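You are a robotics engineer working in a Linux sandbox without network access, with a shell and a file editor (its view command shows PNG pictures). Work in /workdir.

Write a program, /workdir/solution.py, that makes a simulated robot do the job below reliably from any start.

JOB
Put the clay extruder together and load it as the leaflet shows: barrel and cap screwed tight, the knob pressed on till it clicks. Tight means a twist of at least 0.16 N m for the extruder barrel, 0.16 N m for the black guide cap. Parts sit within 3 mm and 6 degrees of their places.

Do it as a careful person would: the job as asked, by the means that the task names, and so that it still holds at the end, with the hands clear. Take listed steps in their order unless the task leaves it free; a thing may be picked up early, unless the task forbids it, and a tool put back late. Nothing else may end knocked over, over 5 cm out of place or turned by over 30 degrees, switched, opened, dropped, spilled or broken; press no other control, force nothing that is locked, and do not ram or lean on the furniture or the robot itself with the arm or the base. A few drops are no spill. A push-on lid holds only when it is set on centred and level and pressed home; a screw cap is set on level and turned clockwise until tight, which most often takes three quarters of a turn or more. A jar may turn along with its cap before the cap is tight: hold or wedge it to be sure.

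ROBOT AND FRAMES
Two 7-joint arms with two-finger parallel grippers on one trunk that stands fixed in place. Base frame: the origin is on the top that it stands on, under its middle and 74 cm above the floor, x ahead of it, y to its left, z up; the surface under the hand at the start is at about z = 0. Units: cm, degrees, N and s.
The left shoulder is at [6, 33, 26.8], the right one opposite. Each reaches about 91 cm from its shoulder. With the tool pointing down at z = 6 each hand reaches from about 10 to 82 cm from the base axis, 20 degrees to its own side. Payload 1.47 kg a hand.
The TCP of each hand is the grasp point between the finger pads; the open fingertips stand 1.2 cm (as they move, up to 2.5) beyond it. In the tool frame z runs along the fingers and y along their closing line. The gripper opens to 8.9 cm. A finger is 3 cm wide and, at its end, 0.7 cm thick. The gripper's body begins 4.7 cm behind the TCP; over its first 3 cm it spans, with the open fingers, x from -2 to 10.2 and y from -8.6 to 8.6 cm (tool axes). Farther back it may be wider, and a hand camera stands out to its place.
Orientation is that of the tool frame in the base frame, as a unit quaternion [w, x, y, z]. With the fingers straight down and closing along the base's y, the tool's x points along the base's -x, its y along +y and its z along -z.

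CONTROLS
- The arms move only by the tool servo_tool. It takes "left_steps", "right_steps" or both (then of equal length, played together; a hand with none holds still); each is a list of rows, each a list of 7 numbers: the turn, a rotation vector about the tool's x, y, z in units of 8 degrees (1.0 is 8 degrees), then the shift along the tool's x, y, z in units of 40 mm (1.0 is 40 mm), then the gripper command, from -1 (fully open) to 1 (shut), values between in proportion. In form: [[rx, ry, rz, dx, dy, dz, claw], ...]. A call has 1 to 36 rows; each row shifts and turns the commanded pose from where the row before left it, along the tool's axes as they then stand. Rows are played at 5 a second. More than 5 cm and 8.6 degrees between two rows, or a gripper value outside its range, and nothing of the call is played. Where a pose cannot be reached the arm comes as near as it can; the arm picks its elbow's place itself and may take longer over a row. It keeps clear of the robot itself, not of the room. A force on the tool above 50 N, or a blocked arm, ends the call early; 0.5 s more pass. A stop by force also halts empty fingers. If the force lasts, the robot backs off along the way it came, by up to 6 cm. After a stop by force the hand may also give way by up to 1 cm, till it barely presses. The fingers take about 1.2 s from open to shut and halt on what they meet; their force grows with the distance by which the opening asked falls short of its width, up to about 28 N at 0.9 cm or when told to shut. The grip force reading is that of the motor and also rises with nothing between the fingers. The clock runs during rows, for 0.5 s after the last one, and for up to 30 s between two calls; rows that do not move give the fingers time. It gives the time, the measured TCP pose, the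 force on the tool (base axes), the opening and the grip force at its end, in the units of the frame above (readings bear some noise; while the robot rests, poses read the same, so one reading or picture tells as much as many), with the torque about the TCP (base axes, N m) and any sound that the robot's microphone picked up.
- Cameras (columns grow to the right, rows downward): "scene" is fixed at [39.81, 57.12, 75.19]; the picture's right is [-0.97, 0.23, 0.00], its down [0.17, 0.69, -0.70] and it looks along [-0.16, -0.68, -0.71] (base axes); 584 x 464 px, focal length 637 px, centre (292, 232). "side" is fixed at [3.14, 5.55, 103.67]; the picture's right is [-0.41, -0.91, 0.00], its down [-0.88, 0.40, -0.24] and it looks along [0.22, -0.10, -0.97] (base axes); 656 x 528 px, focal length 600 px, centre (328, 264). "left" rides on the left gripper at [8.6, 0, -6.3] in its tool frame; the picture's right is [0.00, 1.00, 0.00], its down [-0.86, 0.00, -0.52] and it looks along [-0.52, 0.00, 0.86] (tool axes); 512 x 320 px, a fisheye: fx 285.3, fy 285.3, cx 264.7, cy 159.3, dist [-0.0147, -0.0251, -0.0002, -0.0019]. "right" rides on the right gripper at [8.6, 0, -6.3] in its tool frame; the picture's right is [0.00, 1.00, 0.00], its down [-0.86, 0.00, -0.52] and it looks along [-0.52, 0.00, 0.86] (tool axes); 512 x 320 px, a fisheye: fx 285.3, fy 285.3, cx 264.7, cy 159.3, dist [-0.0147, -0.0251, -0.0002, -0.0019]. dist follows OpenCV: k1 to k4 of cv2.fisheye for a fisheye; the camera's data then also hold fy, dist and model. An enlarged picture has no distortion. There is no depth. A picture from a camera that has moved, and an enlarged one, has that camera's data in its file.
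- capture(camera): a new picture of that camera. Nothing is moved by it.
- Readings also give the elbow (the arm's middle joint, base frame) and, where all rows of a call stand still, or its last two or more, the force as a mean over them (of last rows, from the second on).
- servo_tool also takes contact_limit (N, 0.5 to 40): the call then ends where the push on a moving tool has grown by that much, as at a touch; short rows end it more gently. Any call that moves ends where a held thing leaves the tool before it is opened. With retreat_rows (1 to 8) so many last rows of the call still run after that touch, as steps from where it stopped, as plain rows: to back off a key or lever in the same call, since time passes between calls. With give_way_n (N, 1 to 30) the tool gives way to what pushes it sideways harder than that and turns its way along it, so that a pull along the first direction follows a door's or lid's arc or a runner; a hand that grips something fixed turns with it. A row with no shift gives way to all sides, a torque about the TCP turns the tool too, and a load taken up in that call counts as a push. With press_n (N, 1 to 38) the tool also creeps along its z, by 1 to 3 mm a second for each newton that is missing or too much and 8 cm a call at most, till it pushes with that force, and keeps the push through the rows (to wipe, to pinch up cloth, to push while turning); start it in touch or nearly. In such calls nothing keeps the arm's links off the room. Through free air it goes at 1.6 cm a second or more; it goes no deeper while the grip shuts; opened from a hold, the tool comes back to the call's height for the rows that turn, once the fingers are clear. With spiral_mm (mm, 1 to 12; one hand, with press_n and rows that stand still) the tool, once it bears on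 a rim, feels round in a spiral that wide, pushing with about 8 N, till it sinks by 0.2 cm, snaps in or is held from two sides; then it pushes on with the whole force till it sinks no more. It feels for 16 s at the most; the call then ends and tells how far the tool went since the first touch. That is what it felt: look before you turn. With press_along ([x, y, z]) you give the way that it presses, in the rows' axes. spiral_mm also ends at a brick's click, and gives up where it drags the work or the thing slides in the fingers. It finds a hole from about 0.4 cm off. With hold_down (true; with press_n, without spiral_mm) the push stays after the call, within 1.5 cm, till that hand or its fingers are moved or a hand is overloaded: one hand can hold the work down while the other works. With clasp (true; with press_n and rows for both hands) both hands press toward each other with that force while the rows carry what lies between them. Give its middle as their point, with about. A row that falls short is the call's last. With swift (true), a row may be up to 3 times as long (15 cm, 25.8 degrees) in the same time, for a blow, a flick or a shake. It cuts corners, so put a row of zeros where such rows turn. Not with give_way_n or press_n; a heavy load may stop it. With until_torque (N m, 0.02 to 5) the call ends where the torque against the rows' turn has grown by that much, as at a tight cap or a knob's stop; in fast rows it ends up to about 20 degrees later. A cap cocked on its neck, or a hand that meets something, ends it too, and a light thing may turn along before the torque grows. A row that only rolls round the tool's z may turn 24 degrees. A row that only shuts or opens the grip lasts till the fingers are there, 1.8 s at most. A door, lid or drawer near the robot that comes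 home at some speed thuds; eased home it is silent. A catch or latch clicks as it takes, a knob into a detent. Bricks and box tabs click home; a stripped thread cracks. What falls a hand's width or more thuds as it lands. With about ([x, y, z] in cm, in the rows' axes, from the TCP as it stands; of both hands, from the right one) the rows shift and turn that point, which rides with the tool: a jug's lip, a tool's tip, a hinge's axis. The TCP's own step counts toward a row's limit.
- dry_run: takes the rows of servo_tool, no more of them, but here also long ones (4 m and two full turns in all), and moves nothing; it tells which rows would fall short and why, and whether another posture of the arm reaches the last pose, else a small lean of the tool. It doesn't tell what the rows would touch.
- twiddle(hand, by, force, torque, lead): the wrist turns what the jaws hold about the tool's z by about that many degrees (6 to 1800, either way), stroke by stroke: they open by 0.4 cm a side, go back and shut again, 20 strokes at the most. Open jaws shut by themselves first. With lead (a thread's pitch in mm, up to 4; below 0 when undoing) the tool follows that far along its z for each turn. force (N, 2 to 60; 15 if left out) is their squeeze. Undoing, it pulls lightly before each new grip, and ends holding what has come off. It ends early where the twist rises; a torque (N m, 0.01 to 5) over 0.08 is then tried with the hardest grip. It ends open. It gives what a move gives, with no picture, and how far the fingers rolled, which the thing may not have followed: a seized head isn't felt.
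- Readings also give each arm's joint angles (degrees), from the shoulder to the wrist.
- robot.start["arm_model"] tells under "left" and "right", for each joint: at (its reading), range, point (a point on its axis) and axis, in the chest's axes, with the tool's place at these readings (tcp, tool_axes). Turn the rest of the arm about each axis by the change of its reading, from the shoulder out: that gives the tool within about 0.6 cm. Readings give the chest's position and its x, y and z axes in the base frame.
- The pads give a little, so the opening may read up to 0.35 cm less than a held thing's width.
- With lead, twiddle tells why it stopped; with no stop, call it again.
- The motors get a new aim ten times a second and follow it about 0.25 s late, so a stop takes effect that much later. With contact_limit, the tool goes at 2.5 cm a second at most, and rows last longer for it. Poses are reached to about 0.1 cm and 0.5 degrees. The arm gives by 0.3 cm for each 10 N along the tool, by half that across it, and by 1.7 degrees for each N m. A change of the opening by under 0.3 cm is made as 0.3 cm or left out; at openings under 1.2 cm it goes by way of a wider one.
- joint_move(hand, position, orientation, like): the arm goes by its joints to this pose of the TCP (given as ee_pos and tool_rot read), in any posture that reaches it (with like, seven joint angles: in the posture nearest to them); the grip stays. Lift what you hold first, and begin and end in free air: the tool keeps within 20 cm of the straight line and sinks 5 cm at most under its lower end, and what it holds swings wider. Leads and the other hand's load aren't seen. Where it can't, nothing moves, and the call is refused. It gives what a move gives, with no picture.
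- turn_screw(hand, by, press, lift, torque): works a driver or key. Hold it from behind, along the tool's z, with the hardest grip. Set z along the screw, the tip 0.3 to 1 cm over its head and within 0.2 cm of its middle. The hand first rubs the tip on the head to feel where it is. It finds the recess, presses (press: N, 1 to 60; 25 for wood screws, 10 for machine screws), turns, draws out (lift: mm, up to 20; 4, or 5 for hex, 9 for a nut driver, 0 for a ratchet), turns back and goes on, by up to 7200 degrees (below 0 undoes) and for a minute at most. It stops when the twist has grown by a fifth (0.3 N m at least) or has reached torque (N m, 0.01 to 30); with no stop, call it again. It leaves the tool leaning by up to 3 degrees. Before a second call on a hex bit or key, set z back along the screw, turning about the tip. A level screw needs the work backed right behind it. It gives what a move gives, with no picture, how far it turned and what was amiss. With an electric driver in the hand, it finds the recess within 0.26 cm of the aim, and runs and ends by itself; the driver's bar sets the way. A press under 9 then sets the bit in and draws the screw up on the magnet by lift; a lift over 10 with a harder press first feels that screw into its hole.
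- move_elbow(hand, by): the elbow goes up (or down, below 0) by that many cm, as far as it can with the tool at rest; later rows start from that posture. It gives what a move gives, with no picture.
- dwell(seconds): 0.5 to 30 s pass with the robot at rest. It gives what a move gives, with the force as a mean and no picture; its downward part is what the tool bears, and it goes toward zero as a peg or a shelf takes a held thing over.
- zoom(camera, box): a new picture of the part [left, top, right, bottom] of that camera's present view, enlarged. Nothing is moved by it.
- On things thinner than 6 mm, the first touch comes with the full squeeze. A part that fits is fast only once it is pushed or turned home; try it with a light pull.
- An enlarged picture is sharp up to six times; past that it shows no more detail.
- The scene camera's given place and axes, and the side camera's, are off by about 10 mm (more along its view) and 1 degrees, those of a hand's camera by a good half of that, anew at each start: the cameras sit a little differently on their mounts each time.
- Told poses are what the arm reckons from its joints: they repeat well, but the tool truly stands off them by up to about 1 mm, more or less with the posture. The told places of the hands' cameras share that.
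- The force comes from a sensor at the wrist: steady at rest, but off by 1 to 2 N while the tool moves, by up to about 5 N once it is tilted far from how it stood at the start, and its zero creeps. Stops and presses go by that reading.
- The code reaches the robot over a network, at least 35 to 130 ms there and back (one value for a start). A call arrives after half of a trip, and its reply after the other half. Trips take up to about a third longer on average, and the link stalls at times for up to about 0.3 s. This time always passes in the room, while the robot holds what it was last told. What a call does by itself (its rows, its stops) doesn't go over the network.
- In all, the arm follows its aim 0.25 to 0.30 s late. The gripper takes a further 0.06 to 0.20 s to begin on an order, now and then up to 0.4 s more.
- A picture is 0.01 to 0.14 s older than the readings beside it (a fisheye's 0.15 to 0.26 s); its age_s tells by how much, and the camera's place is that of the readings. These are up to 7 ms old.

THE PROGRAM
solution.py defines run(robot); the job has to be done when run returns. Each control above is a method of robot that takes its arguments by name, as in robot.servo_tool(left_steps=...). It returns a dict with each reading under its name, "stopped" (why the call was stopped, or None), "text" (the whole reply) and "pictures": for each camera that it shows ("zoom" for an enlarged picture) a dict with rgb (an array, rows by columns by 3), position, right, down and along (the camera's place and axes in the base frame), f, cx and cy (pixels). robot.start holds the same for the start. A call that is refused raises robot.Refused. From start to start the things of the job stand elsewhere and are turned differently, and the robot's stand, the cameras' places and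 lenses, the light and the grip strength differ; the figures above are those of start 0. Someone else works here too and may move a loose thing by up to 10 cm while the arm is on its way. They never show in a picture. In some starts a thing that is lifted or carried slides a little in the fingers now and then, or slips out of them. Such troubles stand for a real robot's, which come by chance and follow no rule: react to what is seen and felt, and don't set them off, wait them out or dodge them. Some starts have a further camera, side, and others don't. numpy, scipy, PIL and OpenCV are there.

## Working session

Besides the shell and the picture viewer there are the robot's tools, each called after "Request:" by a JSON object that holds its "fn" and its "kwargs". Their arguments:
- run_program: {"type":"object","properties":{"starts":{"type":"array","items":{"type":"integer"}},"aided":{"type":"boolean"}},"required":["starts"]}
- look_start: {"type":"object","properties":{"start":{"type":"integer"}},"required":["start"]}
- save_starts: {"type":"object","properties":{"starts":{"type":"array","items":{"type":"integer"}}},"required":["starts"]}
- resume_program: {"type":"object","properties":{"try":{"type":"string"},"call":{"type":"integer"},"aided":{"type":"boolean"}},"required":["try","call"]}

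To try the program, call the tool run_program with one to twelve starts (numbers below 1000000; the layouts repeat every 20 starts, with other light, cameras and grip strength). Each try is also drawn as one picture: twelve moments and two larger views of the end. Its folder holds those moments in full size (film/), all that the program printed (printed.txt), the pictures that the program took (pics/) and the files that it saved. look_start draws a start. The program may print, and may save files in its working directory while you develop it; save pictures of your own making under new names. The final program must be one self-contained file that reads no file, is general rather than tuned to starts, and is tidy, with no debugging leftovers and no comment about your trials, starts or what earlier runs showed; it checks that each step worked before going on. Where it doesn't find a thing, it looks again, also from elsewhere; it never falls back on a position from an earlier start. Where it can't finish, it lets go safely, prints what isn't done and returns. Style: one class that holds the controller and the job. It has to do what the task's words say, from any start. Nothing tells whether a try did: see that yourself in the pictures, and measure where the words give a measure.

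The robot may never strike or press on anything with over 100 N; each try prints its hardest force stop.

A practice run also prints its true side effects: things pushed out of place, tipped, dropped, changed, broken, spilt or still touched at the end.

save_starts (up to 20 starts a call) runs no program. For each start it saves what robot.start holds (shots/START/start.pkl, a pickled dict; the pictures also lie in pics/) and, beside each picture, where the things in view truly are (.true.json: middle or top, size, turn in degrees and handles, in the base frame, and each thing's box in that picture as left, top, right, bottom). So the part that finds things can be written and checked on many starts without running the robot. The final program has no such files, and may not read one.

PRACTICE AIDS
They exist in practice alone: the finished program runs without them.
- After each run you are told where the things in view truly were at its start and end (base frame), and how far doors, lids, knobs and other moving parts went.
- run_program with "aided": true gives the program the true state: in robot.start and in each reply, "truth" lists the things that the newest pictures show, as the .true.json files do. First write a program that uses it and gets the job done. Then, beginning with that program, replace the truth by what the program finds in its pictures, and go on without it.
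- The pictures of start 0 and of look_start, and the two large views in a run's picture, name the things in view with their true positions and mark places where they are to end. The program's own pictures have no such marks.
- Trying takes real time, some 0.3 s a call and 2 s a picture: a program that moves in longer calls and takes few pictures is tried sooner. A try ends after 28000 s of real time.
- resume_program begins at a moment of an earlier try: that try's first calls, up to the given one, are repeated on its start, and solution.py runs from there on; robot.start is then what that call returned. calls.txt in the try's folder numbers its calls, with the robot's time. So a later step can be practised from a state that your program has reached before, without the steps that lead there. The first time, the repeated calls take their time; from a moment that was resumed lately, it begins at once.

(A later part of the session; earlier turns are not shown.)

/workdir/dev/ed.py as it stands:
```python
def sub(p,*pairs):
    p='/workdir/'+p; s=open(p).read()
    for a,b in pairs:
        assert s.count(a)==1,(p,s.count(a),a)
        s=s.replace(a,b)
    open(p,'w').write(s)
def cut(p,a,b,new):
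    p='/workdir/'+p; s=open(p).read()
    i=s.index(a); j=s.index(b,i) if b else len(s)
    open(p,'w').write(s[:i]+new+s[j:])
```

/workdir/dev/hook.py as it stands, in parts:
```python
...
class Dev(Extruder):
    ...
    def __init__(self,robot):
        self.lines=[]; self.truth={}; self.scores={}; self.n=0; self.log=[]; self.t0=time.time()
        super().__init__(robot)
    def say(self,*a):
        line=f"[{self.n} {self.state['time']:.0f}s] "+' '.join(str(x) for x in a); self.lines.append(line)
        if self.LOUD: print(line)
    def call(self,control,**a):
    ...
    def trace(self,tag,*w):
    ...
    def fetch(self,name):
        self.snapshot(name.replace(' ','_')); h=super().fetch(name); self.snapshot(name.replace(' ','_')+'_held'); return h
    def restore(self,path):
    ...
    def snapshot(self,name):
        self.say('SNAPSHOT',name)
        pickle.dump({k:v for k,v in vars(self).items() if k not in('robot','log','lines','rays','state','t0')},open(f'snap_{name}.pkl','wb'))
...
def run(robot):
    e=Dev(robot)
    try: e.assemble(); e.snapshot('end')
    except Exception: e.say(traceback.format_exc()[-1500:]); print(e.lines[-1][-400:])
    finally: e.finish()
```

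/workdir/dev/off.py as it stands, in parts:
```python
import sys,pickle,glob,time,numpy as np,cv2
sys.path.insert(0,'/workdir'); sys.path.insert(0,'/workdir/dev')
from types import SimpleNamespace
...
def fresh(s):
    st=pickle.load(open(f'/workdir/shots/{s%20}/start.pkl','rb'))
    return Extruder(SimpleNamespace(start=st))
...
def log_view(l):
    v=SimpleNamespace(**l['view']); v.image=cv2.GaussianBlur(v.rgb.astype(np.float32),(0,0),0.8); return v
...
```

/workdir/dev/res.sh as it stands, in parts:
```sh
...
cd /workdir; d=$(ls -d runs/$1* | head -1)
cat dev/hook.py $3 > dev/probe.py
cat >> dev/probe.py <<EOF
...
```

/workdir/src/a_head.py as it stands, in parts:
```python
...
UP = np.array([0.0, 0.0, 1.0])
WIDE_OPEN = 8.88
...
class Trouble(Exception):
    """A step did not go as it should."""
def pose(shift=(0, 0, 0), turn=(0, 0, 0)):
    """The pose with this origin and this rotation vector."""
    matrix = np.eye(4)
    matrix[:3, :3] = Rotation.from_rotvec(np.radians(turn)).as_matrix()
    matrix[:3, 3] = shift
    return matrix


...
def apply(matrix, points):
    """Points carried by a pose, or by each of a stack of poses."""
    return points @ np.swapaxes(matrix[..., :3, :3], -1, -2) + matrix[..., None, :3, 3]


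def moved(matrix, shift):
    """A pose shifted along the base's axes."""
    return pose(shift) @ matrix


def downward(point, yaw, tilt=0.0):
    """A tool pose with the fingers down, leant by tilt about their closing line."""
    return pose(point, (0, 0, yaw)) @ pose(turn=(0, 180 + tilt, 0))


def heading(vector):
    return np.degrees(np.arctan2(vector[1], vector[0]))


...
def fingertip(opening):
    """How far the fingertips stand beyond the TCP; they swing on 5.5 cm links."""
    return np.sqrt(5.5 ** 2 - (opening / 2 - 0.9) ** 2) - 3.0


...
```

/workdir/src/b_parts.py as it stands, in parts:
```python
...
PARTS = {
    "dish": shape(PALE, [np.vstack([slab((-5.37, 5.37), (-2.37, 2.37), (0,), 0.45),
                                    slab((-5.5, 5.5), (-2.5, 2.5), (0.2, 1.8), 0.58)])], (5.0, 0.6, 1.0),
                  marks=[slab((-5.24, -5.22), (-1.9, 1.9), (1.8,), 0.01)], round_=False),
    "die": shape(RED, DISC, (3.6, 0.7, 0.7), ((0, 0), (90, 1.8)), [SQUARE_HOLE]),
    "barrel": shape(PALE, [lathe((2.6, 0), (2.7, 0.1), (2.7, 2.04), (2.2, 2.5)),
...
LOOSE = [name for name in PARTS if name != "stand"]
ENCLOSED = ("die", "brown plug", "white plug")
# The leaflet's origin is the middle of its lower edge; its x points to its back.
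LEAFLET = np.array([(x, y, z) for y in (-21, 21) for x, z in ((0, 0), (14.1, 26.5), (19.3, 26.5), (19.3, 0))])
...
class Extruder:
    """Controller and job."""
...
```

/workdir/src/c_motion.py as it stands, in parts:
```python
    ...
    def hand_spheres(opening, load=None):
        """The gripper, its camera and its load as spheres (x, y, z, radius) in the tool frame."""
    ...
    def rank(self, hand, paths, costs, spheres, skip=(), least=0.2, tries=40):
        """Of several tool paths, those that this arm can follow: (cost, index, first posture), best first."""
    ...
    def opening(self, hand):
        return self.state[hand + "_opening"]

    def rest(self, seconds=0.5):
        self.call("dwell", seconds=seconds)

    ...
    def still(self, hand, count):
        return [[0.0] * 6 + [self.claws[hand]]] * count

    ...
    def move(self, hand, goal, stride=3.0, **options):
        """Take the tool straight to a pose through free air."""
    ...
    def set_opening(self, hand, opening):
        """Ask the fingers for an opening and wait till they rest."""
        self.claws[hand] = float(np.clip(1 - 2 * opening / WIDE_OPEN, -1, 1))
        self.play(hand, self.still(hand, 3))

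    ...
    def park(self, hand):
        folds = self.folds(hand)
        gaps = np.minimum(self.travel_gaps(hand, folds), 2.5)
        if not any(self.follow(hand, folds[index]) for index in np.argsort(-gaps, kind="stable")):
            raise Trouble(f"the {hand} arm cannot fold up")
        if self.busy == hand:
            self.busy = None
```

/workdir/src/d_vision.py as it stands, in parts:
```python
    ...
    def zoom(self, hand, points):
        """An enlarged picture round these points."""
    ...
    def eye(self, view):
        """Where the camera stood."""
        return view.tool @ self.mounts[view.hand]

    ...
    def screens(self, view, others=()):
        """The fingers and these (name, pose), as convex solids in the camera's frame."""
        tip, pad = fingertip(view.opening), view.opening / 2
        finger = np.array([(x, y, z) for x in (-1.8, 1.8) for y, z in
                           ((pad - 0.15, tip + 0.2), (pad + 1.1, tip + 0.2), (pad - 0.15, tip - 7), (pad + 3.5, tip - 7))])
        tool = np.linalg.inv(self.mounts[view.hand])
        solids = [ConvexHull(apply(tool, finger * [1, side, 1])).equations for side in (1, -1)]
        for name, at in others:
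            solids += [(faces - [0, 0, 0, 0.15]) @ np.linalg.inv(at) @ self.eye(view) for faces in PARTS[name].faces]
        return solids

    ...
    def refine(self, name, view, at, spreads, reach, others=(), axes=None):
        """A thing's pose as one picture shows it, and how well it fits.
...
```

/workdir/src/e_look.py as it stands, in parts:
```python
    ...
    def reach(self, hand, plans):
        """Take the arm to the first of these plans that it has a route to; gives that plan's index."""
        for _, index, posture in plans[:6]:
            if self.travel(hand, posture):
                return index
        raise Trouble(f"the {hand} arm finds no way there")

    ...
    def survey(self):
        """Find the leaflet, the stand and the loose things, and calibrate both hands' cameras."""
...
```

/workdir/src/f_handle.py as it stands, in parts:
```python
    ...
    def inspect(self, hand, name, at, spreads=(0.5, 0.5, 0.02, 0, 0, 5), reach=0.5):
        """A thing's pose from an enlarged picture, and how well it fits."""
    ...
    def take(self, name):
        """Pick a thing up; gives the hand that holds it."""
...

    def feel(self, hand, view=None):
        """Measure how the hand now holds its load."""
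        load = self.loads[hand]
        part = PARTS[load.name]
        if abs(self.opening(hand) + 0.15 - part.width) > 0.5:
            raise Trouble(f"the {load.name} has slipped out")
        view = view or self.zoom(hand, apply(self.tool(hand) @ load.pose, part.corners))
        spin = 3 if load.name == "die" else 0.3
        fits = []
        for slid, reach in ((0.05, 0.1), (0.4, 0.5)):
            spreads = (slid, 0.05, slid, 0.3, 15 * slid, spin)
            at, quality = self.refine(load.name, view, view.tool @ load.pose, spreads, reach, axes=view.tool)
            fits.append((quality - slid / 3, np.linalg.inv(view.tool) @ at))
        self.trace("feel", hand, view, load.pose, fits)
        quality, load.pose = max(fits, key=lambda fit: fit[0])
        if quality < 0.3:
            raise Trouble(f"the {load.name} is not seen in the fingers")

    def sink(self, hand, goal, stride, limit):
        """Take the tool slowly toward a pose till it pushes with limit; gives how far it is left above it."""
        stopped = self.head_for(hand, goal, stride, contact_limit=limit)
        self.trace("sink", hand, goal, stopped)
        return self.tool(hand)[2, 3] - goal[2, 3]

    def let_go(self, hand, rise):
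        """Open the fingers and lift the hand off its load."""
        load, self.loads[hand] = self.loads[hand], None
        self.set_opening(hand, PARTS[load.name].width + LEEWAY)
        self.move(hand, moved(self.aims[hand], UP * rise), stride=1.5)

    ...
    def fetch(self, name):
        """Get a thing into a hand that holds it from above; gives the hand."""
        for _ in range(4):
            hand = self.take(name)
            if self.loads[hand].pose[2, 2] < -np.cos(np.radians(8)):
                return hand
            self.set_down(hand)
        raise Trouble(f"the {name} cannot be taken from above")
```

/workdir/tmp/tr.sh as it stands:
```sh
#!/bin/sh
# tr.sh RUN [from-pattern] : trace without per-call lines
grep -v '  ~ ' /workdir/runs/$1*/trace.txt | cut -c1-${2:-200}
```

View /workdir/tmp/g.png

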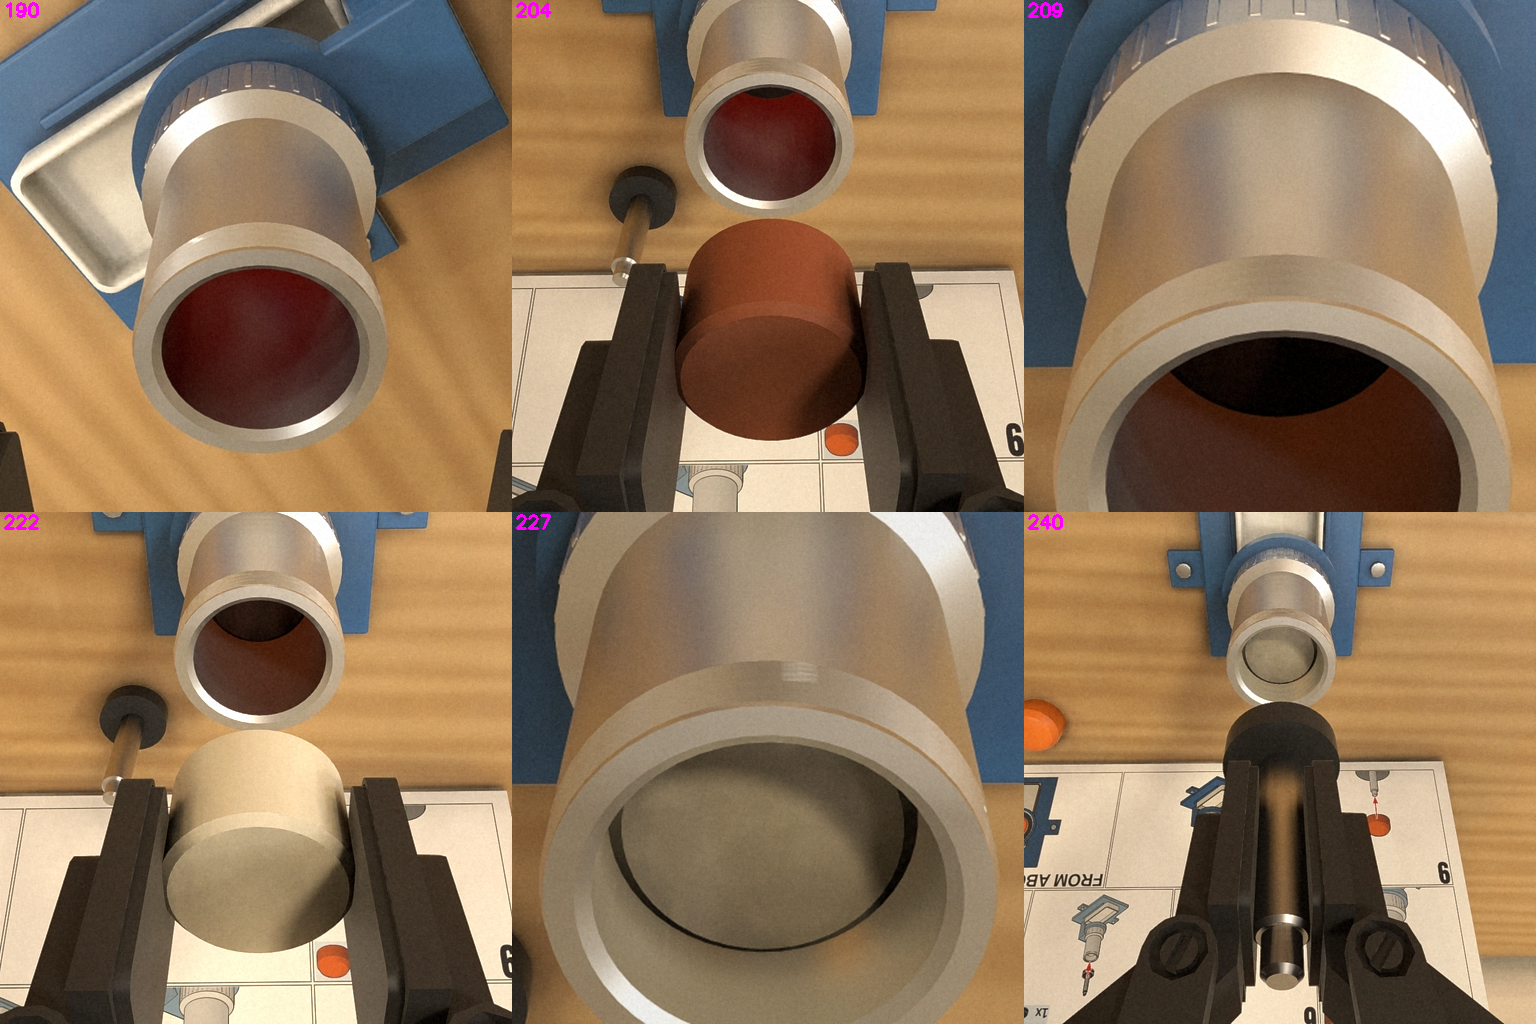

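```bash
cd /workdir && cp -r src tmp/src_v1 && cat > src/g_job.py <<'EOF'

    # ---- the job ----

    def present(self, hand, seats, ways):
        """Carry the load over its place and measure it there; gives the tool's poses along the way in.

        seats are the load's possible poses in the stand's frame, ways the offsets by which it may get there.
        """
        load, stand = self.loads[hand], self.stands[hand]
        choices = [[moved(seat, offset) for offset in way] for seat, way in product(seats, ways)]
        paths = stand @ np.array(choices) @ np.linalg.inv(load.pose)
        costs = [abs(heading(-path[0, :, 0])) / 60 + index % len(ways) * 0.5 for index, path in enumerate(paths)]
        plans = self.rank(hand, paths, costs, self.hand_spheres(self.opening(hand), load), ["stand"])
        way = np.array(choices[self.reach(hand, plans)])
        self.rest()
        self.feel(hand)
        return stand @ way @ np.linalg.inv(load.pose)

    def foot(self, hand):
        """Where the load's foot is, in the stand's frame."""
        return (np.linalg.inv(self.stands[hand]) @ self.tool(hand) @ self.loads[hand].pose)[:3, 3]

    def insert(self, hand, mouth, depth, step=15):
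        """Lower the load along the extruder's axis, from over the mouth's height till its foot is at depth."""
        name = self.loads[hand].name
        seats = [pose((0, 0, mouth), (0, 0, yaw)) for yaw in range(0, 360, step)]
        tool = self.present(hand, seats, [[UP * 5, UP * 2.5, UP * 0]])[-1]
        self.move(hand, moved(tool, UP * 0.4), stride=1.0)
        self.sink(hand, moved(tool, UP * (depth - mouth - 0.4)), 0.08, 3)
        self.confirm_hold(hand)
        if self.foot(hand)[2] > depth + 0.3:
            raise Trouble(f"the {name} stops {self.foot(hand)[2] - depth:.1f} cm too high")

    def seated(self, hand, name):
        """Whether a part is seen to sit at its place; if so it is noted as fitted."""
        stand, seat = self.stands[hand], SEATS[name]
        at, quality = self.inspect(hand, name, stand @ seat, (0.2, 0.2, 0.2, 2, 2, 5), 0.3)
        at = np.linalg.inv(stand) @ at
        self.trace("check", name, at, quality)
        if quality > 0.3 and np.linalg.norm((at - seat)[:3, 3]) < 0.3 and at[2, 2] > np.cos(np.radians(5)):
            self.fitted[name] = self.stand @ seat
        return name in self.fitted

    def fit_dish(self, hand):
        ways = [[(x, y, 8.5), (x, y, 4), (x, y, height), (x, 0, height), (x, 0, 0.7), (-0.8, 0, 0.7), (0, 0, 0.1)]
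                for x, y, height in ((-7.4, 0, 0.8), (-1.2, 6.6, 1.0), (-1.2, -6.6, 1.0))]
        way = self.present(hand, [SEATS["dish"]], ways)
        for tool in way[2:-1]:
            self.move(hand, tool, stride=0.5, contact_limit=6)
        self.sink(hand, moved(way[-2], UP * -1.3), 0.08, 2.5)
        self.move(hand, moved(self.aims[hand], UP * 0.1))
        self.sink(hand, moved(self.aims[hand], self.stand[:3, 0] * 1.4), 0.08, 3)
        self.let_go(hand, 10)

    def fit_die(self, hand):
        self.insert(hand, 6.9, 6.4, step=90)
        self.let_go(hand, 6)

    def screw(self, hand):
        """Turn what the hand holds clockwise till it is tight."""
        name = self.loads[hand].name
        for _ in range(4):
            reply = self.call("twiddle", hand=hand, by=720, force=20, torque=0.26, lead=2.0)
            self.aims[hand] = self.tool(hand)
            if reply["stopped"]:
                break
        self.let_go(hand, 7)
        if "torque" not in (reply["stopped"] or ""):
            raise Trouble(f"the {name} does not come tight")

    def fit_barrel(self, hand):
        self.insert(hand, 7.0, 6.5)
        self.screw(hand)

    def fit_plug(self, hand):
        self.insert(hand, 14.0, 13.5)
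        self.let_go(hand, 4)

    def fit_plunger(self, hand):
        self.insert(hand, 14.0, 12.55)
        self.let_go(hand, 6)

    def fit_cap(self, hand):
        self.insert(hand, 19.4, 13.75)
        self.screw(hand)

    def fit_knob(self, hand):
        """Set the knob on the rod, and press on its dome with the shut fingers till it clicks."""
        self.insert(hand, 19.4, 18.62)
        dome = apply(self.tool(hand) @ self.loads[hand].pose, UP[None] * PARTS["knob"].height)[0]
        self.let_go(hand, 3)
        self.set_opening(hand, 0)
        over = downward(dome + UP * (fingertip(0) + 0.4), heading(self.tool(hand)[:, 1]) - 90)
        self.move(hand, over)
        self.sink(hand, moved(over, UP * -1.0), 0.06, 3)
        clicked = any(self.call("servo_tool", **{hand + "_steps": self.still(hand, 10)}, press_n=force).get("heard")
                      for force in (21, 28))
        self.aims[hand] = self.tool(hand)
        self.move(hand, moved(over, UP * 4))
        self.set_opening(hand, WIDE_OPEN)
        if not clicked:
            raise Trouble("the knob does not click")

    def recover(self):
        """After a mishap, get the working hand back into free air, with its load if it still has it."""
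        hand = self.busy
        load = self.loads[hand]
        self.rest()
        if load is None or not self.holds(hand):
            self.loads[hand] = None
            self.set_opening(hand, min(self.opening(hand) + 3, WIDE_OPEN))
        self.aims[hand] = self.tool(hand)
        self.move(hand, moved(self.tool(hand), UP * 8), stride=1.0, contact_limit=10)

    def install(self, name, fit):
        """Fetch a part, fit it and see that it sits; after a mishap, begin again from where it then is."""
        for _ in range(5):
            try:
                hand = self.fetch(name)
                fit(hand)
                if self.seated(hand, name):
                    return
                raise Trouble(f"the {name} is not seen at its place")
            except Trouble as trouble:
                print(f"Once more: {trouble}.")
                self.trace("TROUBLE", trouble)
                self.recover()
        raise Trouble(f"the {name} could not be fitted")

    def assemble(self):
        self.survey()
        self.trace("surveyed")
        for name, fit in (("dish", self.fit_dish), ("die", self.fit_die), ("barrel", self.fit_barrel),
                          ("brown plug", self.fit_plug), ("white plug", self.fit_plug), ("plunger", self.fit_plunger),
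                          ("cap", self.fit_cap), ("knob", self.fit_knob)):
            self.install(name, fit)
        self.park(self.busy)


def run(robot):
    Extruder(robot).assemble()
EOF
python3 - <<'EOF'
import sys; sys.path.insert(0,'/workdir/dev')
from ed import *
sub('src/b_parts.py',
('ENCLOSED = ("die", "brown plug", "white plug")\n',
 '''# Where each part ends, in the stand's frame.
SEATS = {"dish": pose((-1.95, 0, 0.8)), "die": pose(UP * 6.32), "barrel": pose(UP * 6.0), "brown plug": pose(UP * 7.72),
         "white plug": pose(UP * 10.12), "plunger": pose(UP * 12.52), "cap": pose(UP * 13.2), "knob": pose(UP * 18.5)}
# The barrel's tube as staves, so that a camera can look into its mouth.
STAVE = np.array([(x, side * 0.2 * x, z) for x in (1.85, 2.1) for side in (-1, 1) for z in (0, 7.9)])
STAVES = [ConvexHull(apply(pose(turn=(0, 0, yaw)), STAVE)).equations for yaw in np.arange(0, 360, 22.5)]
'''))
sub('src/d_vision.py',
('''            solids += [(faces - [0, 0, 0, 0.15]) @ np.linalg.inv(at) @ self.eye(view) for faces in PARTS[name].faces]
''','''            pieces = PARTS[name].faces[:1] + STAVES if name == "barrel" else PARTS[name].faces
            solids += [(faces - [0, 0, 0, 0.15]) @ np.linalg.inv(at) @ self.eye(view) for faces in pieces]
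'''))
sub('src/f_handle.py',
('''        if abs(self.opening(hand) + 0.15 - part.width) > 0.5:
            raise Trouble(f"the {load.name} has slipped out")
        view = view or self.zoom(''','''        self.confirm_hold(hand)
        view = self.zoom('''),
('''    def feel(self, hand, view=None):
''','''    def holds(self, hand):
        """Whether the fingers stand as far apart as their load is wide."""
        return abs(self.opening(hand) + 0.1 - PARTS[self.loads[hand].name].width) < 0.4

    def confirm_hold(self, hand):
        if not self.holds(hand):
            raise Trouble(f"the {self.loads[hand].name} has slipped out")

    def feel(self, hand):
'''),
('''            hand = self.take(name)
            if self.loads''','''            hand = self.busy if self.loads[self.busy] else self.take(name)
            if self.loads'''))
sub('dev/hook.py',
("    except Exception: e.say(traceback.format_exc()[-1500:]); print(e.lines[-1][-400:])","    except Exception: e.say(traceback.format_exc()[-1500:]); print(e.lines[-1][-200:])"),
("        self.snapshot(name.replace(' ','_')); h=super().fetch(name); self.snapshot(name.replace(' ','_')+'_held'); return h",
 "        k=self.tries[name]=self.tries.get(name,0)+1; tag=name.replace(' ','_')+(str(k) if k>1 else '')\n        self.snapshot(tag); h=super().fetch(name); self.snapshot(tag+'_held'); return h"),
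("self.lines=[]; self.truth={};","self.lines=[]; self.tries={}; self.truth={};"))
EOF
./build.sh dev/hook.py && cat > tmp/t1.py <<'EOF'
import sys; sys.path.insert(0,'dev')
from off import *
e=fresh(24); L=[l for l in pickle.load(open(glob.glob('runs/021*')[0]+'/log.pkl','rb')) if l['tag']!='update']
ims=[]
for n,name in ((190,'brown plug'),(204,'brown plug'),(209,'brown plug'),(222,'brown plug'),(209,'white plug'),(222,'white plug'),(227,'white plug'),(240,'white plug'),(245,'plunger')):
    l=[l for l in L if l['view']['n']==n][0]; v=log_view(l); e.mounts=l['mounts']; st=l['stand']
    t=time.time()
    at,q=e.refine(name,v,st@SEATS[name],(0.05,0.05,0.2,0,0,0),0.3,[('barrel',st@SEATS['barrel'])])
    print(n,name,(np.linalg.inv(st)@at)[:3,3],round(q,2),round(time.time()-t,2))
EOF
python3 tmp/t1.py
```

```text
190 brown plug [ 0.   -0.    7.73] 0.05 0.02
204 brown plug [0.   0.   7.72] 0.17 0.01
209 brown plug [-0.01 -0.05  7.65] 0.93 0.02
222 brown plug [-0.  -0.   7.7] 0.37 0.01
209 white plug [ 0.   -0.   10.12] 0.05 0.02
222 white plug [ 0.   -0.   10.12] 0.03 0.02
227 white plug [ 0.   -0.03 10.17] 0.5 0.02
240 white plug [ 0.    0.   10.13] 0.57 0.01
245 plunger [-0.01  0.02 12.54] 0.58 0.05
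```

Request:
{"fn": "run_program", "kwargs": {"starts": [40,41,42,43,44,45], "aided": true}}

```text
start 40: the program ran to its end; ended at 745 s after 329 calls; force stops 0; side effects: none; picture: runs/024_start40/film.png
truly, at the start (base frame, cm): catch dish middle [37.3, 8.9, 0.9], turned -112.0 degrees; red die middle [13.4, -1.9, 0.7], turned 41.0 degrees; brown clay plug middle [44.9, -19.8, 1.2], turned -171.0 degrees; white clay plug middle [20.6, 2.8, 1.2], turned -40.0 degrees; plunger middle [38.3, -15.2, 3.4], turned 167.0 degrees; extruder barrel middle [6.5, 20.8, 2.5], turned -11.0 degrees; black guide cap middle [38.1, -28.6, 0.8], turned 108.0 degrees; orange palm knob middle [22.8, -42.7, 1.1], turned 57.0 degrees; clay extruder leaflet middle [61.1, -0.9, 13.3], turned -84.0 degrees; green die middle [26.5, 11.0, 0.7], turned -90.0 degrees; stoneware crock middle [67.0, -53.0, 5.0], turned -90.0 degrees
truly, at the end (base frame, cm): catch dish middle [30.6, -3.9, 1.7], turned 90.0 degrees; red die middle [32.6, -4.0, 7.0], turned 0.0 degrees; brown clay plug middle [32.5, -3.9, 8.9], turned -157.0 degrees; white clay plug middle [32.4, -4.0, 11.3], turned -46.0 degrees; plunger middle [32.5, -4.0, 15.9], turned -177.0 degrees; extruder barrel middle [32.5, -4.0, 10.0], turned -99.0 degrees; black guide cap middle [32.5, -4.0, 14.0], turned 144.0 degrees; orange palm knob middle [32.5, -4.0, 19.6], turned 102.0 degrees
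Once more: the barrel is not seen in the fingers.
Once more: the right hand was stopped in row 5 (right hand): the held thing left the tool; the commanded pose is now the measured one.

start 41: the program ran to its end; ended at 633 s after 275 calls; force stops 0; side effects: none; picture: runs/024_start41/film.png
truly, at the start (base frame, cm): catch dish middle [44.2, 23.4, 0.9], turned -174.0 degrees; red die middle [27.3, 0.3, 0.7], turned 161.0 degrees; brown clay plug middle [15.6, 4.3, 1.2], turned -47.0 degrees; white clay plug middle [23.2, -29.0, 1.2], turned -95.0 degrees; plunger middle [26.7, -19.3, 3.4], turned 105.0 degrees; extruder barrel middle [43.2, 2.9, 2.5], turned -91.0 degrees; black guide cap middle [41.3, -31.8, 0.8], turned 56.0 degrees; orange palm knob middle [42.0, -16.8, 1.1], turned -157.0 degrees; yellow die middle [27.5, 20.0, 0.7], turned -90.0 degrees; green die middle [26.5, 6.0, 0.7], turned -90.0 degrees; clay extruder leaflet middle [63.2, -13.5, 13.3], turned -94.0 degrees
truly, at the end (base frame, cm): catch dish middle [30.6, -9.0, 1.7], turned 90.0 degrees; red die middle [32.6, -9.0, 7.0], turned -180.0 degrees; brown clay plug middle [32.6, -9.0, 8.9], turned -20.0 degrees; white clay plug middle [32.4, -9.0, 11.3], turned -63.0 degrees; plunger middle [32.5, -9.0, 15.9], turned 105.0 degrees; extruder barrel middle [32.5, -9.0, 10.0], turned 61.0 degrees; black guide cap middle [32.5, -9.0, 14.0], turned 86.0 degrees; orange palm knob middle [32.5, -9.0, 19.6], turned -81.0 degrees

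start 42: the program ran to its end; ended at 863 s after 455 calls; force stops 0; side effects: none; picture: runs/024_start42/film.png
truly, at the start (base frame, cm): catch dish middle [44.5, 31.7, 0.9], turned -19.0 degrees; red die middle [33.3, 5.3, 0.7], turned -33.0 degrees; brown clay plug middle [32.4, -38.7, 1.2], turned 87.0 degrees; white clay plug middle [43.1, -9.2, 1.2], turned -100.0 degrees; plunger middle [26.9, -41.7, 3.4], turned 102.0 degrees; extruder barrel middle [42.4, 16.8, 2.5], turned 5.0 degrees; black guide cap middle [34.8, -21.5, 0.8], turned -156.0 degrees; orange palm knob middle [17.0, -14.5, 1.1], turned 102.0 degrees; clay extruder leaflet middle [59.2, -1.1, 13.3], turned -90.0 degrees; green die middle [26.5, 6.0, 0.7], turned -90.0 degrees; stoneware crock middle [67.0, -58.0, 5.0], turned -90.0 degrees; yellow die middle [27.5, 20.0, 0.7], turned -90.0 degrees
truly, at the end (base frame, cm): catch dish middle [30.6, -8.9, 1.7], turned 90.0 degrees; red die middle [32.5, -9.0, 7.0], turned 0.0 degrees; brown clay plug middle [32.4, -38.7, 1.2], turned 87.0 degrees; white clay plug middle [43.1, -9.2, 1.2], turned -100.0 degrees; extruder barrel middle [36.9, 12.1, 2.5], turned -38.0 degrees; black guide cap middle [34.8, -21.5, 0.8], turned -156.0 degrees; orange palm knob middle [17.0, -14.5, 1.1], turned 102.0 degrees; yellow die middle [27.5, 20.0, 0.7], turned -90.0 degrees; green die middle [26.5, 6.0, 0.7], turned -90.0 degrees; clay extruder leaflet middle [59.2, -1.1, 13.3], turned -90.0 degrees
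Once more: the barrel cannot be taken from above.
Once more: the barrel cannot be taken from above.
Once more: the barrel is not under the hand.
Once more: the barrel cannot be taken from above.
Once more: the barrel cannot be taken from above.
self.install(name, fit)
    ~~~~~~~~~~~~^^^^^^^^^^^
  File "solution.py", line 1365, in install
    raise Trouble(f"the {name} could not be fitted")
<run_path>.Trouble: the barrel could not be fitted

start 43: the program ran to its end; ended at 679 s after 359 calls; force stops 0; side effects: none; picture: runs/024_start43/film.png
truly, at the start (base frame, cm): catch dish middle [14.3, 20.1, 0.9], turned 22.0 degrees; red die middle [40.3, -4.5, 0.7], turned 89.0 degrees; brown clay plug middle [44.4, 12.9, 1.2], turned -22.0 degrees; white clay plug middle [21.6, -2.2, 1.2], turned 90.0 degrees; plunger middle [17.3, -10.9, 3.4], turned 125.0 degrees; extruder barrel middle [41.0, 31.2, 2.5], turned 0.0 degrees; black guide cap middle [12.6, 6.9, 0.8], turned -111.0 degrees; orange palm knob middle [42.1, -19.0, 1.1], turned -132.0 degrees; yellow die middle [27.5, 35.0, 0.7], turned -90.0 degrees; green die middle [26.5, 21.0, 0.7], turned -90.0 degrees; clay extruder leaflet middle [63.6, 7.0, 13.3], turned -89.0 degrees
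truly, at the end (base frame, cm): catch dish middle [30.6, 6.0, 1.7], turned -90.0 degrees; red die middle [32.6, 6.0, 7.0], turned 90.0 degrees; brown clay plug middle [44.4, 12.9, 1.2], turned -22.0 degrees; white clay plug middle [21.6, -2.2, 1.2], turned 90.0 degrees; plunger middle [17.3, -10.9, 3.4], turned 125.0 degrees; extruder barrel middle [40.1, 27.0, 2.5], turned -98.0 degrees; black guide cap middle [12.6, 6.9, 0.8], turned -111.0 degrees; orange palm knob middle [42.1, -19.0, 1.1], turned -132.0 degrees; green die middle [26.5, 21.0, 0.7], turned -90.0 degrees; yellow die middle [27.5, 35.0, 0.7], turned -90.0 degrees; clay extruder leaflet middle [63.6, 7.0, 13.3], turned -89.0 degrees
Once more: the dish is not under the hand.
Once more: the right hand was stopped in row 5 (right hand): the held thing left the tool; the commanded pose is now the measured one.
Once more: the barrel cannot be taken from above.
Once more: the barrel cannot be taken from above.
Once more: the barrel is not under the hand.
Once more: the barrel is not under the hand.
Once more: the barrel is not under the hand.
self.install(name, fit)
    ~~~~~~~~~~~~^^^^^^^^^^^
  File "solution.py", line 1365, in install
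    raise Trouble(f"the {name} could not be fitted")
<run_path>.Trouble: the barrel could not be fitted

start 44: the program ran to its end; ended at 682 s after 309 calls; force stops 0; side effects: none; picture: runs/024_start44/film.png
truly, at the start (base frame, cm): catch dish middle [48.3, 29.0, 0.9], turned 101.0 degrees; red die middle [16.1, 10.4, 0.7], turned -37.0 degrees; brown clay plug middle [44.2, 2.0, 1.2], turned -145.0 degrees; white clay plug middle [43.4, -24.3, 1.2], turned -82.0 degrees; plunger middle [43.3, -5.4, 3.4], turned 16.0 degrees; extruder barrel middle [34.8, 16.4, 2.5], turned -118.0 degrees; black guide cap middle [22.9, -23.6, 0.8], turned 52.0 degrees; orange palm knob middle [44.4, -17.8, 1.1], turned 94.0 degrees; clay extruder leaflet middle [58.1, -6.7, 13.3], turned -90.0 degrees; green die middle [26.5, 16.0, 0.7], turned -90.0 degrees; yellow die middle [27.5, 30.0, 0.7], turned -90.0 degrees
truly, at the end (base frame, cm): catch dish middle [30.6, 1.0, 1.7], turned -90.0 degrees; red die middle [32.5, 1.0, 7.0], turned -90.0 degrees; brown clay plug middle [32.5, 1.0, 8.9], turned -118.0 degrees; white clay plug middle [32.5, 1.0, 11.3], turned -76.0 degrees; plunger middle [32.5, 1.0, 15.9], turned 16.0 degrees; extruder barrel middle [32.5, 1.0, 10.0], turned -167.0 degrees; black guide cap middle [32.5, 1.0, 14.0], turned 76.0 degrees; orange palm knob middle [32.5, 1.0, 19.6], turned 93.0 degrees
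Once more: the white plug is not under the hand.

start 45: the program ran to its end; ended at 762 s after 320 calls; force stops 0; side effects: none; picture: runs/024_start45/film.png
truly, at the start (base frame, cm): catch dish middle [36.2, 27.9, 0.9], turned 153.0 degrees; red die middle [21.0, 11.0, 0.7], turned 100.0 degrees; brown clay plug middle [15.6, -26.4, 1.2], turned -179.0 degrees; white clay plug middle [31.2, -21.3, 1.2], turned -171.0 degrees; plunger middle [33.3, 18.4, 3.4], turned 88.0 degrees; extruder barrel middle [36.1, 41.8, 2.5], turned 92.0 degrees; black guide cap middle [30.2, -5.9, 0.8], turned 67.0 degrees; orange palm knob middle [40.6, -2.8, 1.1], turned -44.0 degrees; green die middle [26.5, 21.0, 0.7], turned -90.0 degrees; clay extruder leaflet middle [57.6, 13.6, 13.3], turned -88.0 degrees; yellow die middle [27.5, 35.0, 0.7], turned -90.0 degrees
truly, at the end (base frame, cm): catch dish middle [30.6, 6.0, 1.7], turned 90.0 degrees; red die middle [32.6, 6.0, 7.0], turned 90.0 degrees; brown clay plug middle [32.4, 6.0, 8.9], turned 152.0 degrees; white clay plug middle [32.4, 6.1, 11.3], turned -172.0 degrees; plunger middle [32.5, 6.0, 15.9], turned 88.0 degrees; extruder barrel middle [32.5, 6.0, 10.0], turned 22.0 degrees; black guide cap middle [32.5, 6.0, 14.0], turned 41.0 degrees; orange palm knob middle [32.5, 6.0, 19.6], turned -136.0 degrees
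```

```bash
cd /workdir; sh tmp/tr.sh 024_start42 175 | grep -v SNAP | sed -n '/die \[/,$p' | head -48; tail -1 runs/024_start4*/trace.txt | grep real
```

```text
[129 226s] check die [ 0.01 -0.03  6.39] [-0.1  0.  -0.3] q 0.78
[132 233s] hover barrel left cost 1.1 yaw 6 tilt -0 score 0.84 err [ 0.05 -0.13  0.  ] true z 2.5 tilt 95 yaw 5.0 vs -175
[134 236s] inspect barrel q 0.36 err [ 0.02 -0.14  0.  ] true z 2.5 tilt 95 yaw 5.0 vs -175
[139 245s] feel barrel q 0.31 0.40 open 4.35 d [-0.   -0.01 -0.14] [-0.  -0.2 -0.1] mid [ 1.2  -0.01  0.93] err [ 0.11 -0.01  0.14] true z 13.5 tilt 95 yaw 4.0 vs -175
[142 248s] feel barrel q 0.46 0.35 open 4.35 d [ 0.   -0.01 -0.  ] [-0. -0. -0.] mid [ 1.2  -0.02  0.93] err [ 0.06 -0.12  0.07] true z 13.5 tilt 95 yaw -2.0 vs 179
[144 256s] sink left [ 0.02 -0.03  0.46] foot [ 0.58 21.    3.  ] F [-0.5, -0.1, 0.3] [0.05, -0.08, 0.01]
[149 265s] hover barrel left cost 0.1 yaw 0 tilt -0 score 0.84 err [ 0.02 -0.1   0.  ] true z 2.5 tilt 95 yaw -51.0 vs -180
[151 269s] inspect barrel q 0.36 err [ 0.04 -0.07  0.  ] true z 2.5 tilt 95 yaw -51.0 vs -179
[156 278s] feel barrel q 0.37 0.35 open 4.35 d [-0.   -0.01 -0.  ] [0.  0.1 0. ] mid [ 1.18 -0.01  1.08] err [ 0.11 -0.04  0.04] true z 13.5 tilt 95 yaw -53.0 vs 179
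[159 280s] feel barrel q 0.36 0.35 open 4.35 d [ 0. -0. -0.] [ 0. -0.  0.] mid [ 1.18 -0.01  1.08] err [ 0.13 -0.01 -0.03] true z 13.6 tilt 95 yaw -54.0 vs 179
[161 288s] sink left [ 0.03 -0.04  0.33] foot [ 0.6  20.98  2.88] F [0.3, 0.0, -0.9] [0.0, 0.0, 0.0]
[166 298s] hover barrel left cost 0.1 yaw 0 tilt -0 score 0.85 err [ 0.01 -0.1   0.  ] true z 2.5 tilt 95 yaw -38.0 vs 180
[168 301s] inspect barrel q 0.37 err [ 0.01 -0.08  0.  ] true z 2.5 tilt 95 yaw -38.0 vs -180
[173 310s] feel barrel q 0.39 0.39 open 4.35 d [-0.06 -0.01 -0.03] [0.  0.2 0. ] mid [ 1.15 -0.01  1.06] err [ 0.09 -0.04 -0.05] true z 13.6 tilt 95 yaw -41.0 vs 179
[176 313s] feel barrel q 0.40 0.36 open 4.35 d [-0. -0. -0.] [ 0.  -0.1  0. ] mid [ 1.15 -0.01  1.05] err [ 0.08 -0.07 -0.02] true z 13.6 tilt 95 yaw -41.0 vs 179
[178 321s] sink left [ 0.05 -0.04  0.29] foot [ 0.61 20.98  2.86] F [0.2, -0.2, 0.0] [0.02, 0.01, 0.01]
[183 330s] hover barrel left cost 0.1 yaw 0 tilt -0 score 0.82 err [ 0.08 -0.12  0.  ] true z 2.5 tilt 95 yaw -58.0 vs -180
[185 334s] inspect barrel q 0.38 err [ 0.06 -0.08  0.  ] true z 2.5 tilt 95 yaw -58.0 vs -179
[190 343s] feel barrel q 0.40 0.41 open 4.32 d [ 0.04 -0.02 -0.11] [-0.  -0.3 -0. ] mid [ 1.25 -0.02  0.94] err [-0.03 -0.    0.09] true z 13.5 tilt 95 yaw -61.0 vs -179
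[193 345s] feel barrel q 0.43 0.36 open 4.32 d [ 0.    0.   -0.01] [ 0.  -0.1 -0. ] mid [ 1.25 -0.02  0.93] err [ 0.09 -0.1   0.15] true z 13.4 tilt 95 yaw -59.0 vs 179
[195 353s] sink left [0.02 0.   0.45] foot [ 0.58 21.01  3.  ] F [-0.3, 0.2, -0.7] [0.0, -0.03, 0.01]
[197 357s] TROUBLE the barrel cannot be taken from above
[203 370s] hover barrel left cost 0.3 yaw 0 tilt -0 score 0.82 err [ 0.06 -0.04  0.  ] true z 2.5 tilt 95 yaw -65.0 vs -180
[205 374s] inspect barrel q 0.40 err [ 0.07 -0.03  0.  ] true z 2.5 tilt 95 yaw -65.0 vs -180
[210 383s] feel barrel q 0.40 0.39 open 4.28 d [-0.02  0.   -0.02] [ 0.  -0.2  0. ] mid [1.18 0.   1.02] err [ 0.08 -0.02  0.08] true z 13.4 tilt 95 yaw -67.0 vs 179
[213 386s] feel barrel q 0.40 0.38 open 4.28 d [ 0.   -0.   -0.01] [ 0.  -0.1  0. ] mid [1.18 0.   1.01] err [ 0.1  -0.01  0.07] true z 13.5 tilt 95 yaw -68.0 vs 179
[215 394s] sink left [ 0.02 -0.07  0.36] foot [ 0.59 20.97  2.9 ] F [0.4, 0.0, -0.2] [-0.01, 0.0, 0.01]
[220 402s] hover barrel left cost 0.1 yaw 0 tilt -0 score 0.83 err [-0.04 -0.06  0.  ] true z 2.5 tilt 95 yaw -68.0 vs 180
[222 406s] inspect barrel q 0.43 err [ 0.06 -0.07  0.  ] true z 2.5 tilt 95 yaw -68.0 vs -180
[227 415s] feel barrel q 0.43 0.39 open 4.28 d [ 0.05 -0.01 -0.02] [ 0.  -0.1  0. ] mid [ 1.24 -0.01  1.04] err [ 0.09 -0.06  0.07] true z 13.5 tilt 95 yaw -68.0 vs 179
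[230 418s] feel barrel q 0.41 0.36 open 4.28 d [ 0.01 -0.   -0.01] [ 0. -0.  0.] mid [ 1.24 -0.01  1.03] err [ 0.05 -0.07  0.08] true z 13.5 tilt 95 yaw -68.0 vs 179
[232 427s] sink left [-0.04 -0.03  0.34] foot [ 0.53 20.98  2.87] F [-0.1, 0.1, 0.3] [0.0, -0.01, 0.0]
[237 436s] hover barrel left cost 0.1 yaw 0 tilt -0 score 0.83 err [ 0.02 -0.03  0.  ] true z 2.5 tilt 95 yaw -67.0 vs -180
[239 439s] inspect barrel q 0.34 err [ 0.06 -0.02  0.  ] true z 2.5 tilt 95 yaw -67.0 vs -179
[244 448s] feel barrel q 0.40 0.39 open 4.28 d [-0.01 -0.   -0.02] [ 0.  -0.1  0. ] mid [ 1.18 -0.    1.03] err [ 0.06 -0.09  0.08] true z 13.4 tilt 95 yaw -67.0 vs -179
[247 451s] feel barrel q 0.42 0.36 open 4.28 d [ 0. -0. -0.] [ 0. -0.  0.] mid [ 1.18 -0.    1.03] err [ 0.05 -0.07  0.  ] true z 13.5 tilt 95 yaw -68.0 vs -180
[249 459s] sink left [-0.02  0.01  0.33] foot [ 0.55 21.03  2.86] F [-0.1, 0.2, -0.9] [0.0, -0.02, 0.0]
[254 468s] hover barrel left cost 0.1 yaw 0 tilt -0 score 0.82 err [ 0.09 -0.04  0.  ] true z 2.5 tilt 95 yaw -68.0 vs -180
[256 472s] inspect barrel q 0.44 err [ 0.1  -0.04  0.  ] true z 2.5 tilt 95 yaw -68.0 vs -180
[261 482s] feel barrel q 0.42 0.40 open 4.28 d [ 0.01 -0.01 -0.01] [0.  0.1 0. ] mid [ 1.17 -0.01  1.07] err [ 0.08 -0.04  0.05] true z 13.5 tilt 95 yaw -67.0 vs -180
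[264 484s] feel barrel q 0.37 0.36 open 4.28 d [ 0. -0. -0.] [0. 0. 0.] mid [ 1.17 -0.01  1.07] err [ 0.08 -0.03  0.08] true z 13.5 tilt 95 yaw -67.0 vs -180
[266 493s] sink left [0.04 0.02 0.29] foot [ 0.61 21.03  2.84] F [-0.1, 0.0, 0.4] [0.02, 0.02, 0.0]
[268 497s] TROUBLE the barrel cannot be taken from above
[274 510s] hover barrel left cost 0.2 yaw 0 tilt -0 score 0.84 err [-0.    0.01  0.  ] true z 2.5 tilt 95 yaw -67.0 vs 180
[276 514s] inspect barrel q 0.41 err [-0.02  0.01  0.  ] true z 2.5 tilt 95 yaw -67.0 vs -180
[281 523s] feel barrel q 0.43 0.38 open 4.28 d [-0.06 -0.01 -0.03] [ 0.  -0.2  0. ] mid [ 1.14 -0.01  1.  ] err [0.09 0.   0.1 ] true z 13.5 tilt 95 yaw -68.0 vs -180
[284 525s] feel barrel q 0.45 0.40 open 4.28 d [-0. -0. -0.] [ 0.  -0.1  0. ] mid [ 1.13 -0.01  1.  ] err [ 0.09 -0.1   0.08] true z 13.5 tilt 95 yaw -68.0 vs -180
[286 534s] sink left [0.02 0.02 0.38] foot [ 0.59 21.04  2.94] F [0.0, 0.3, 0.5] [-0.02, -0.05, 0.0]tail: option used in invalid context -- 1
```

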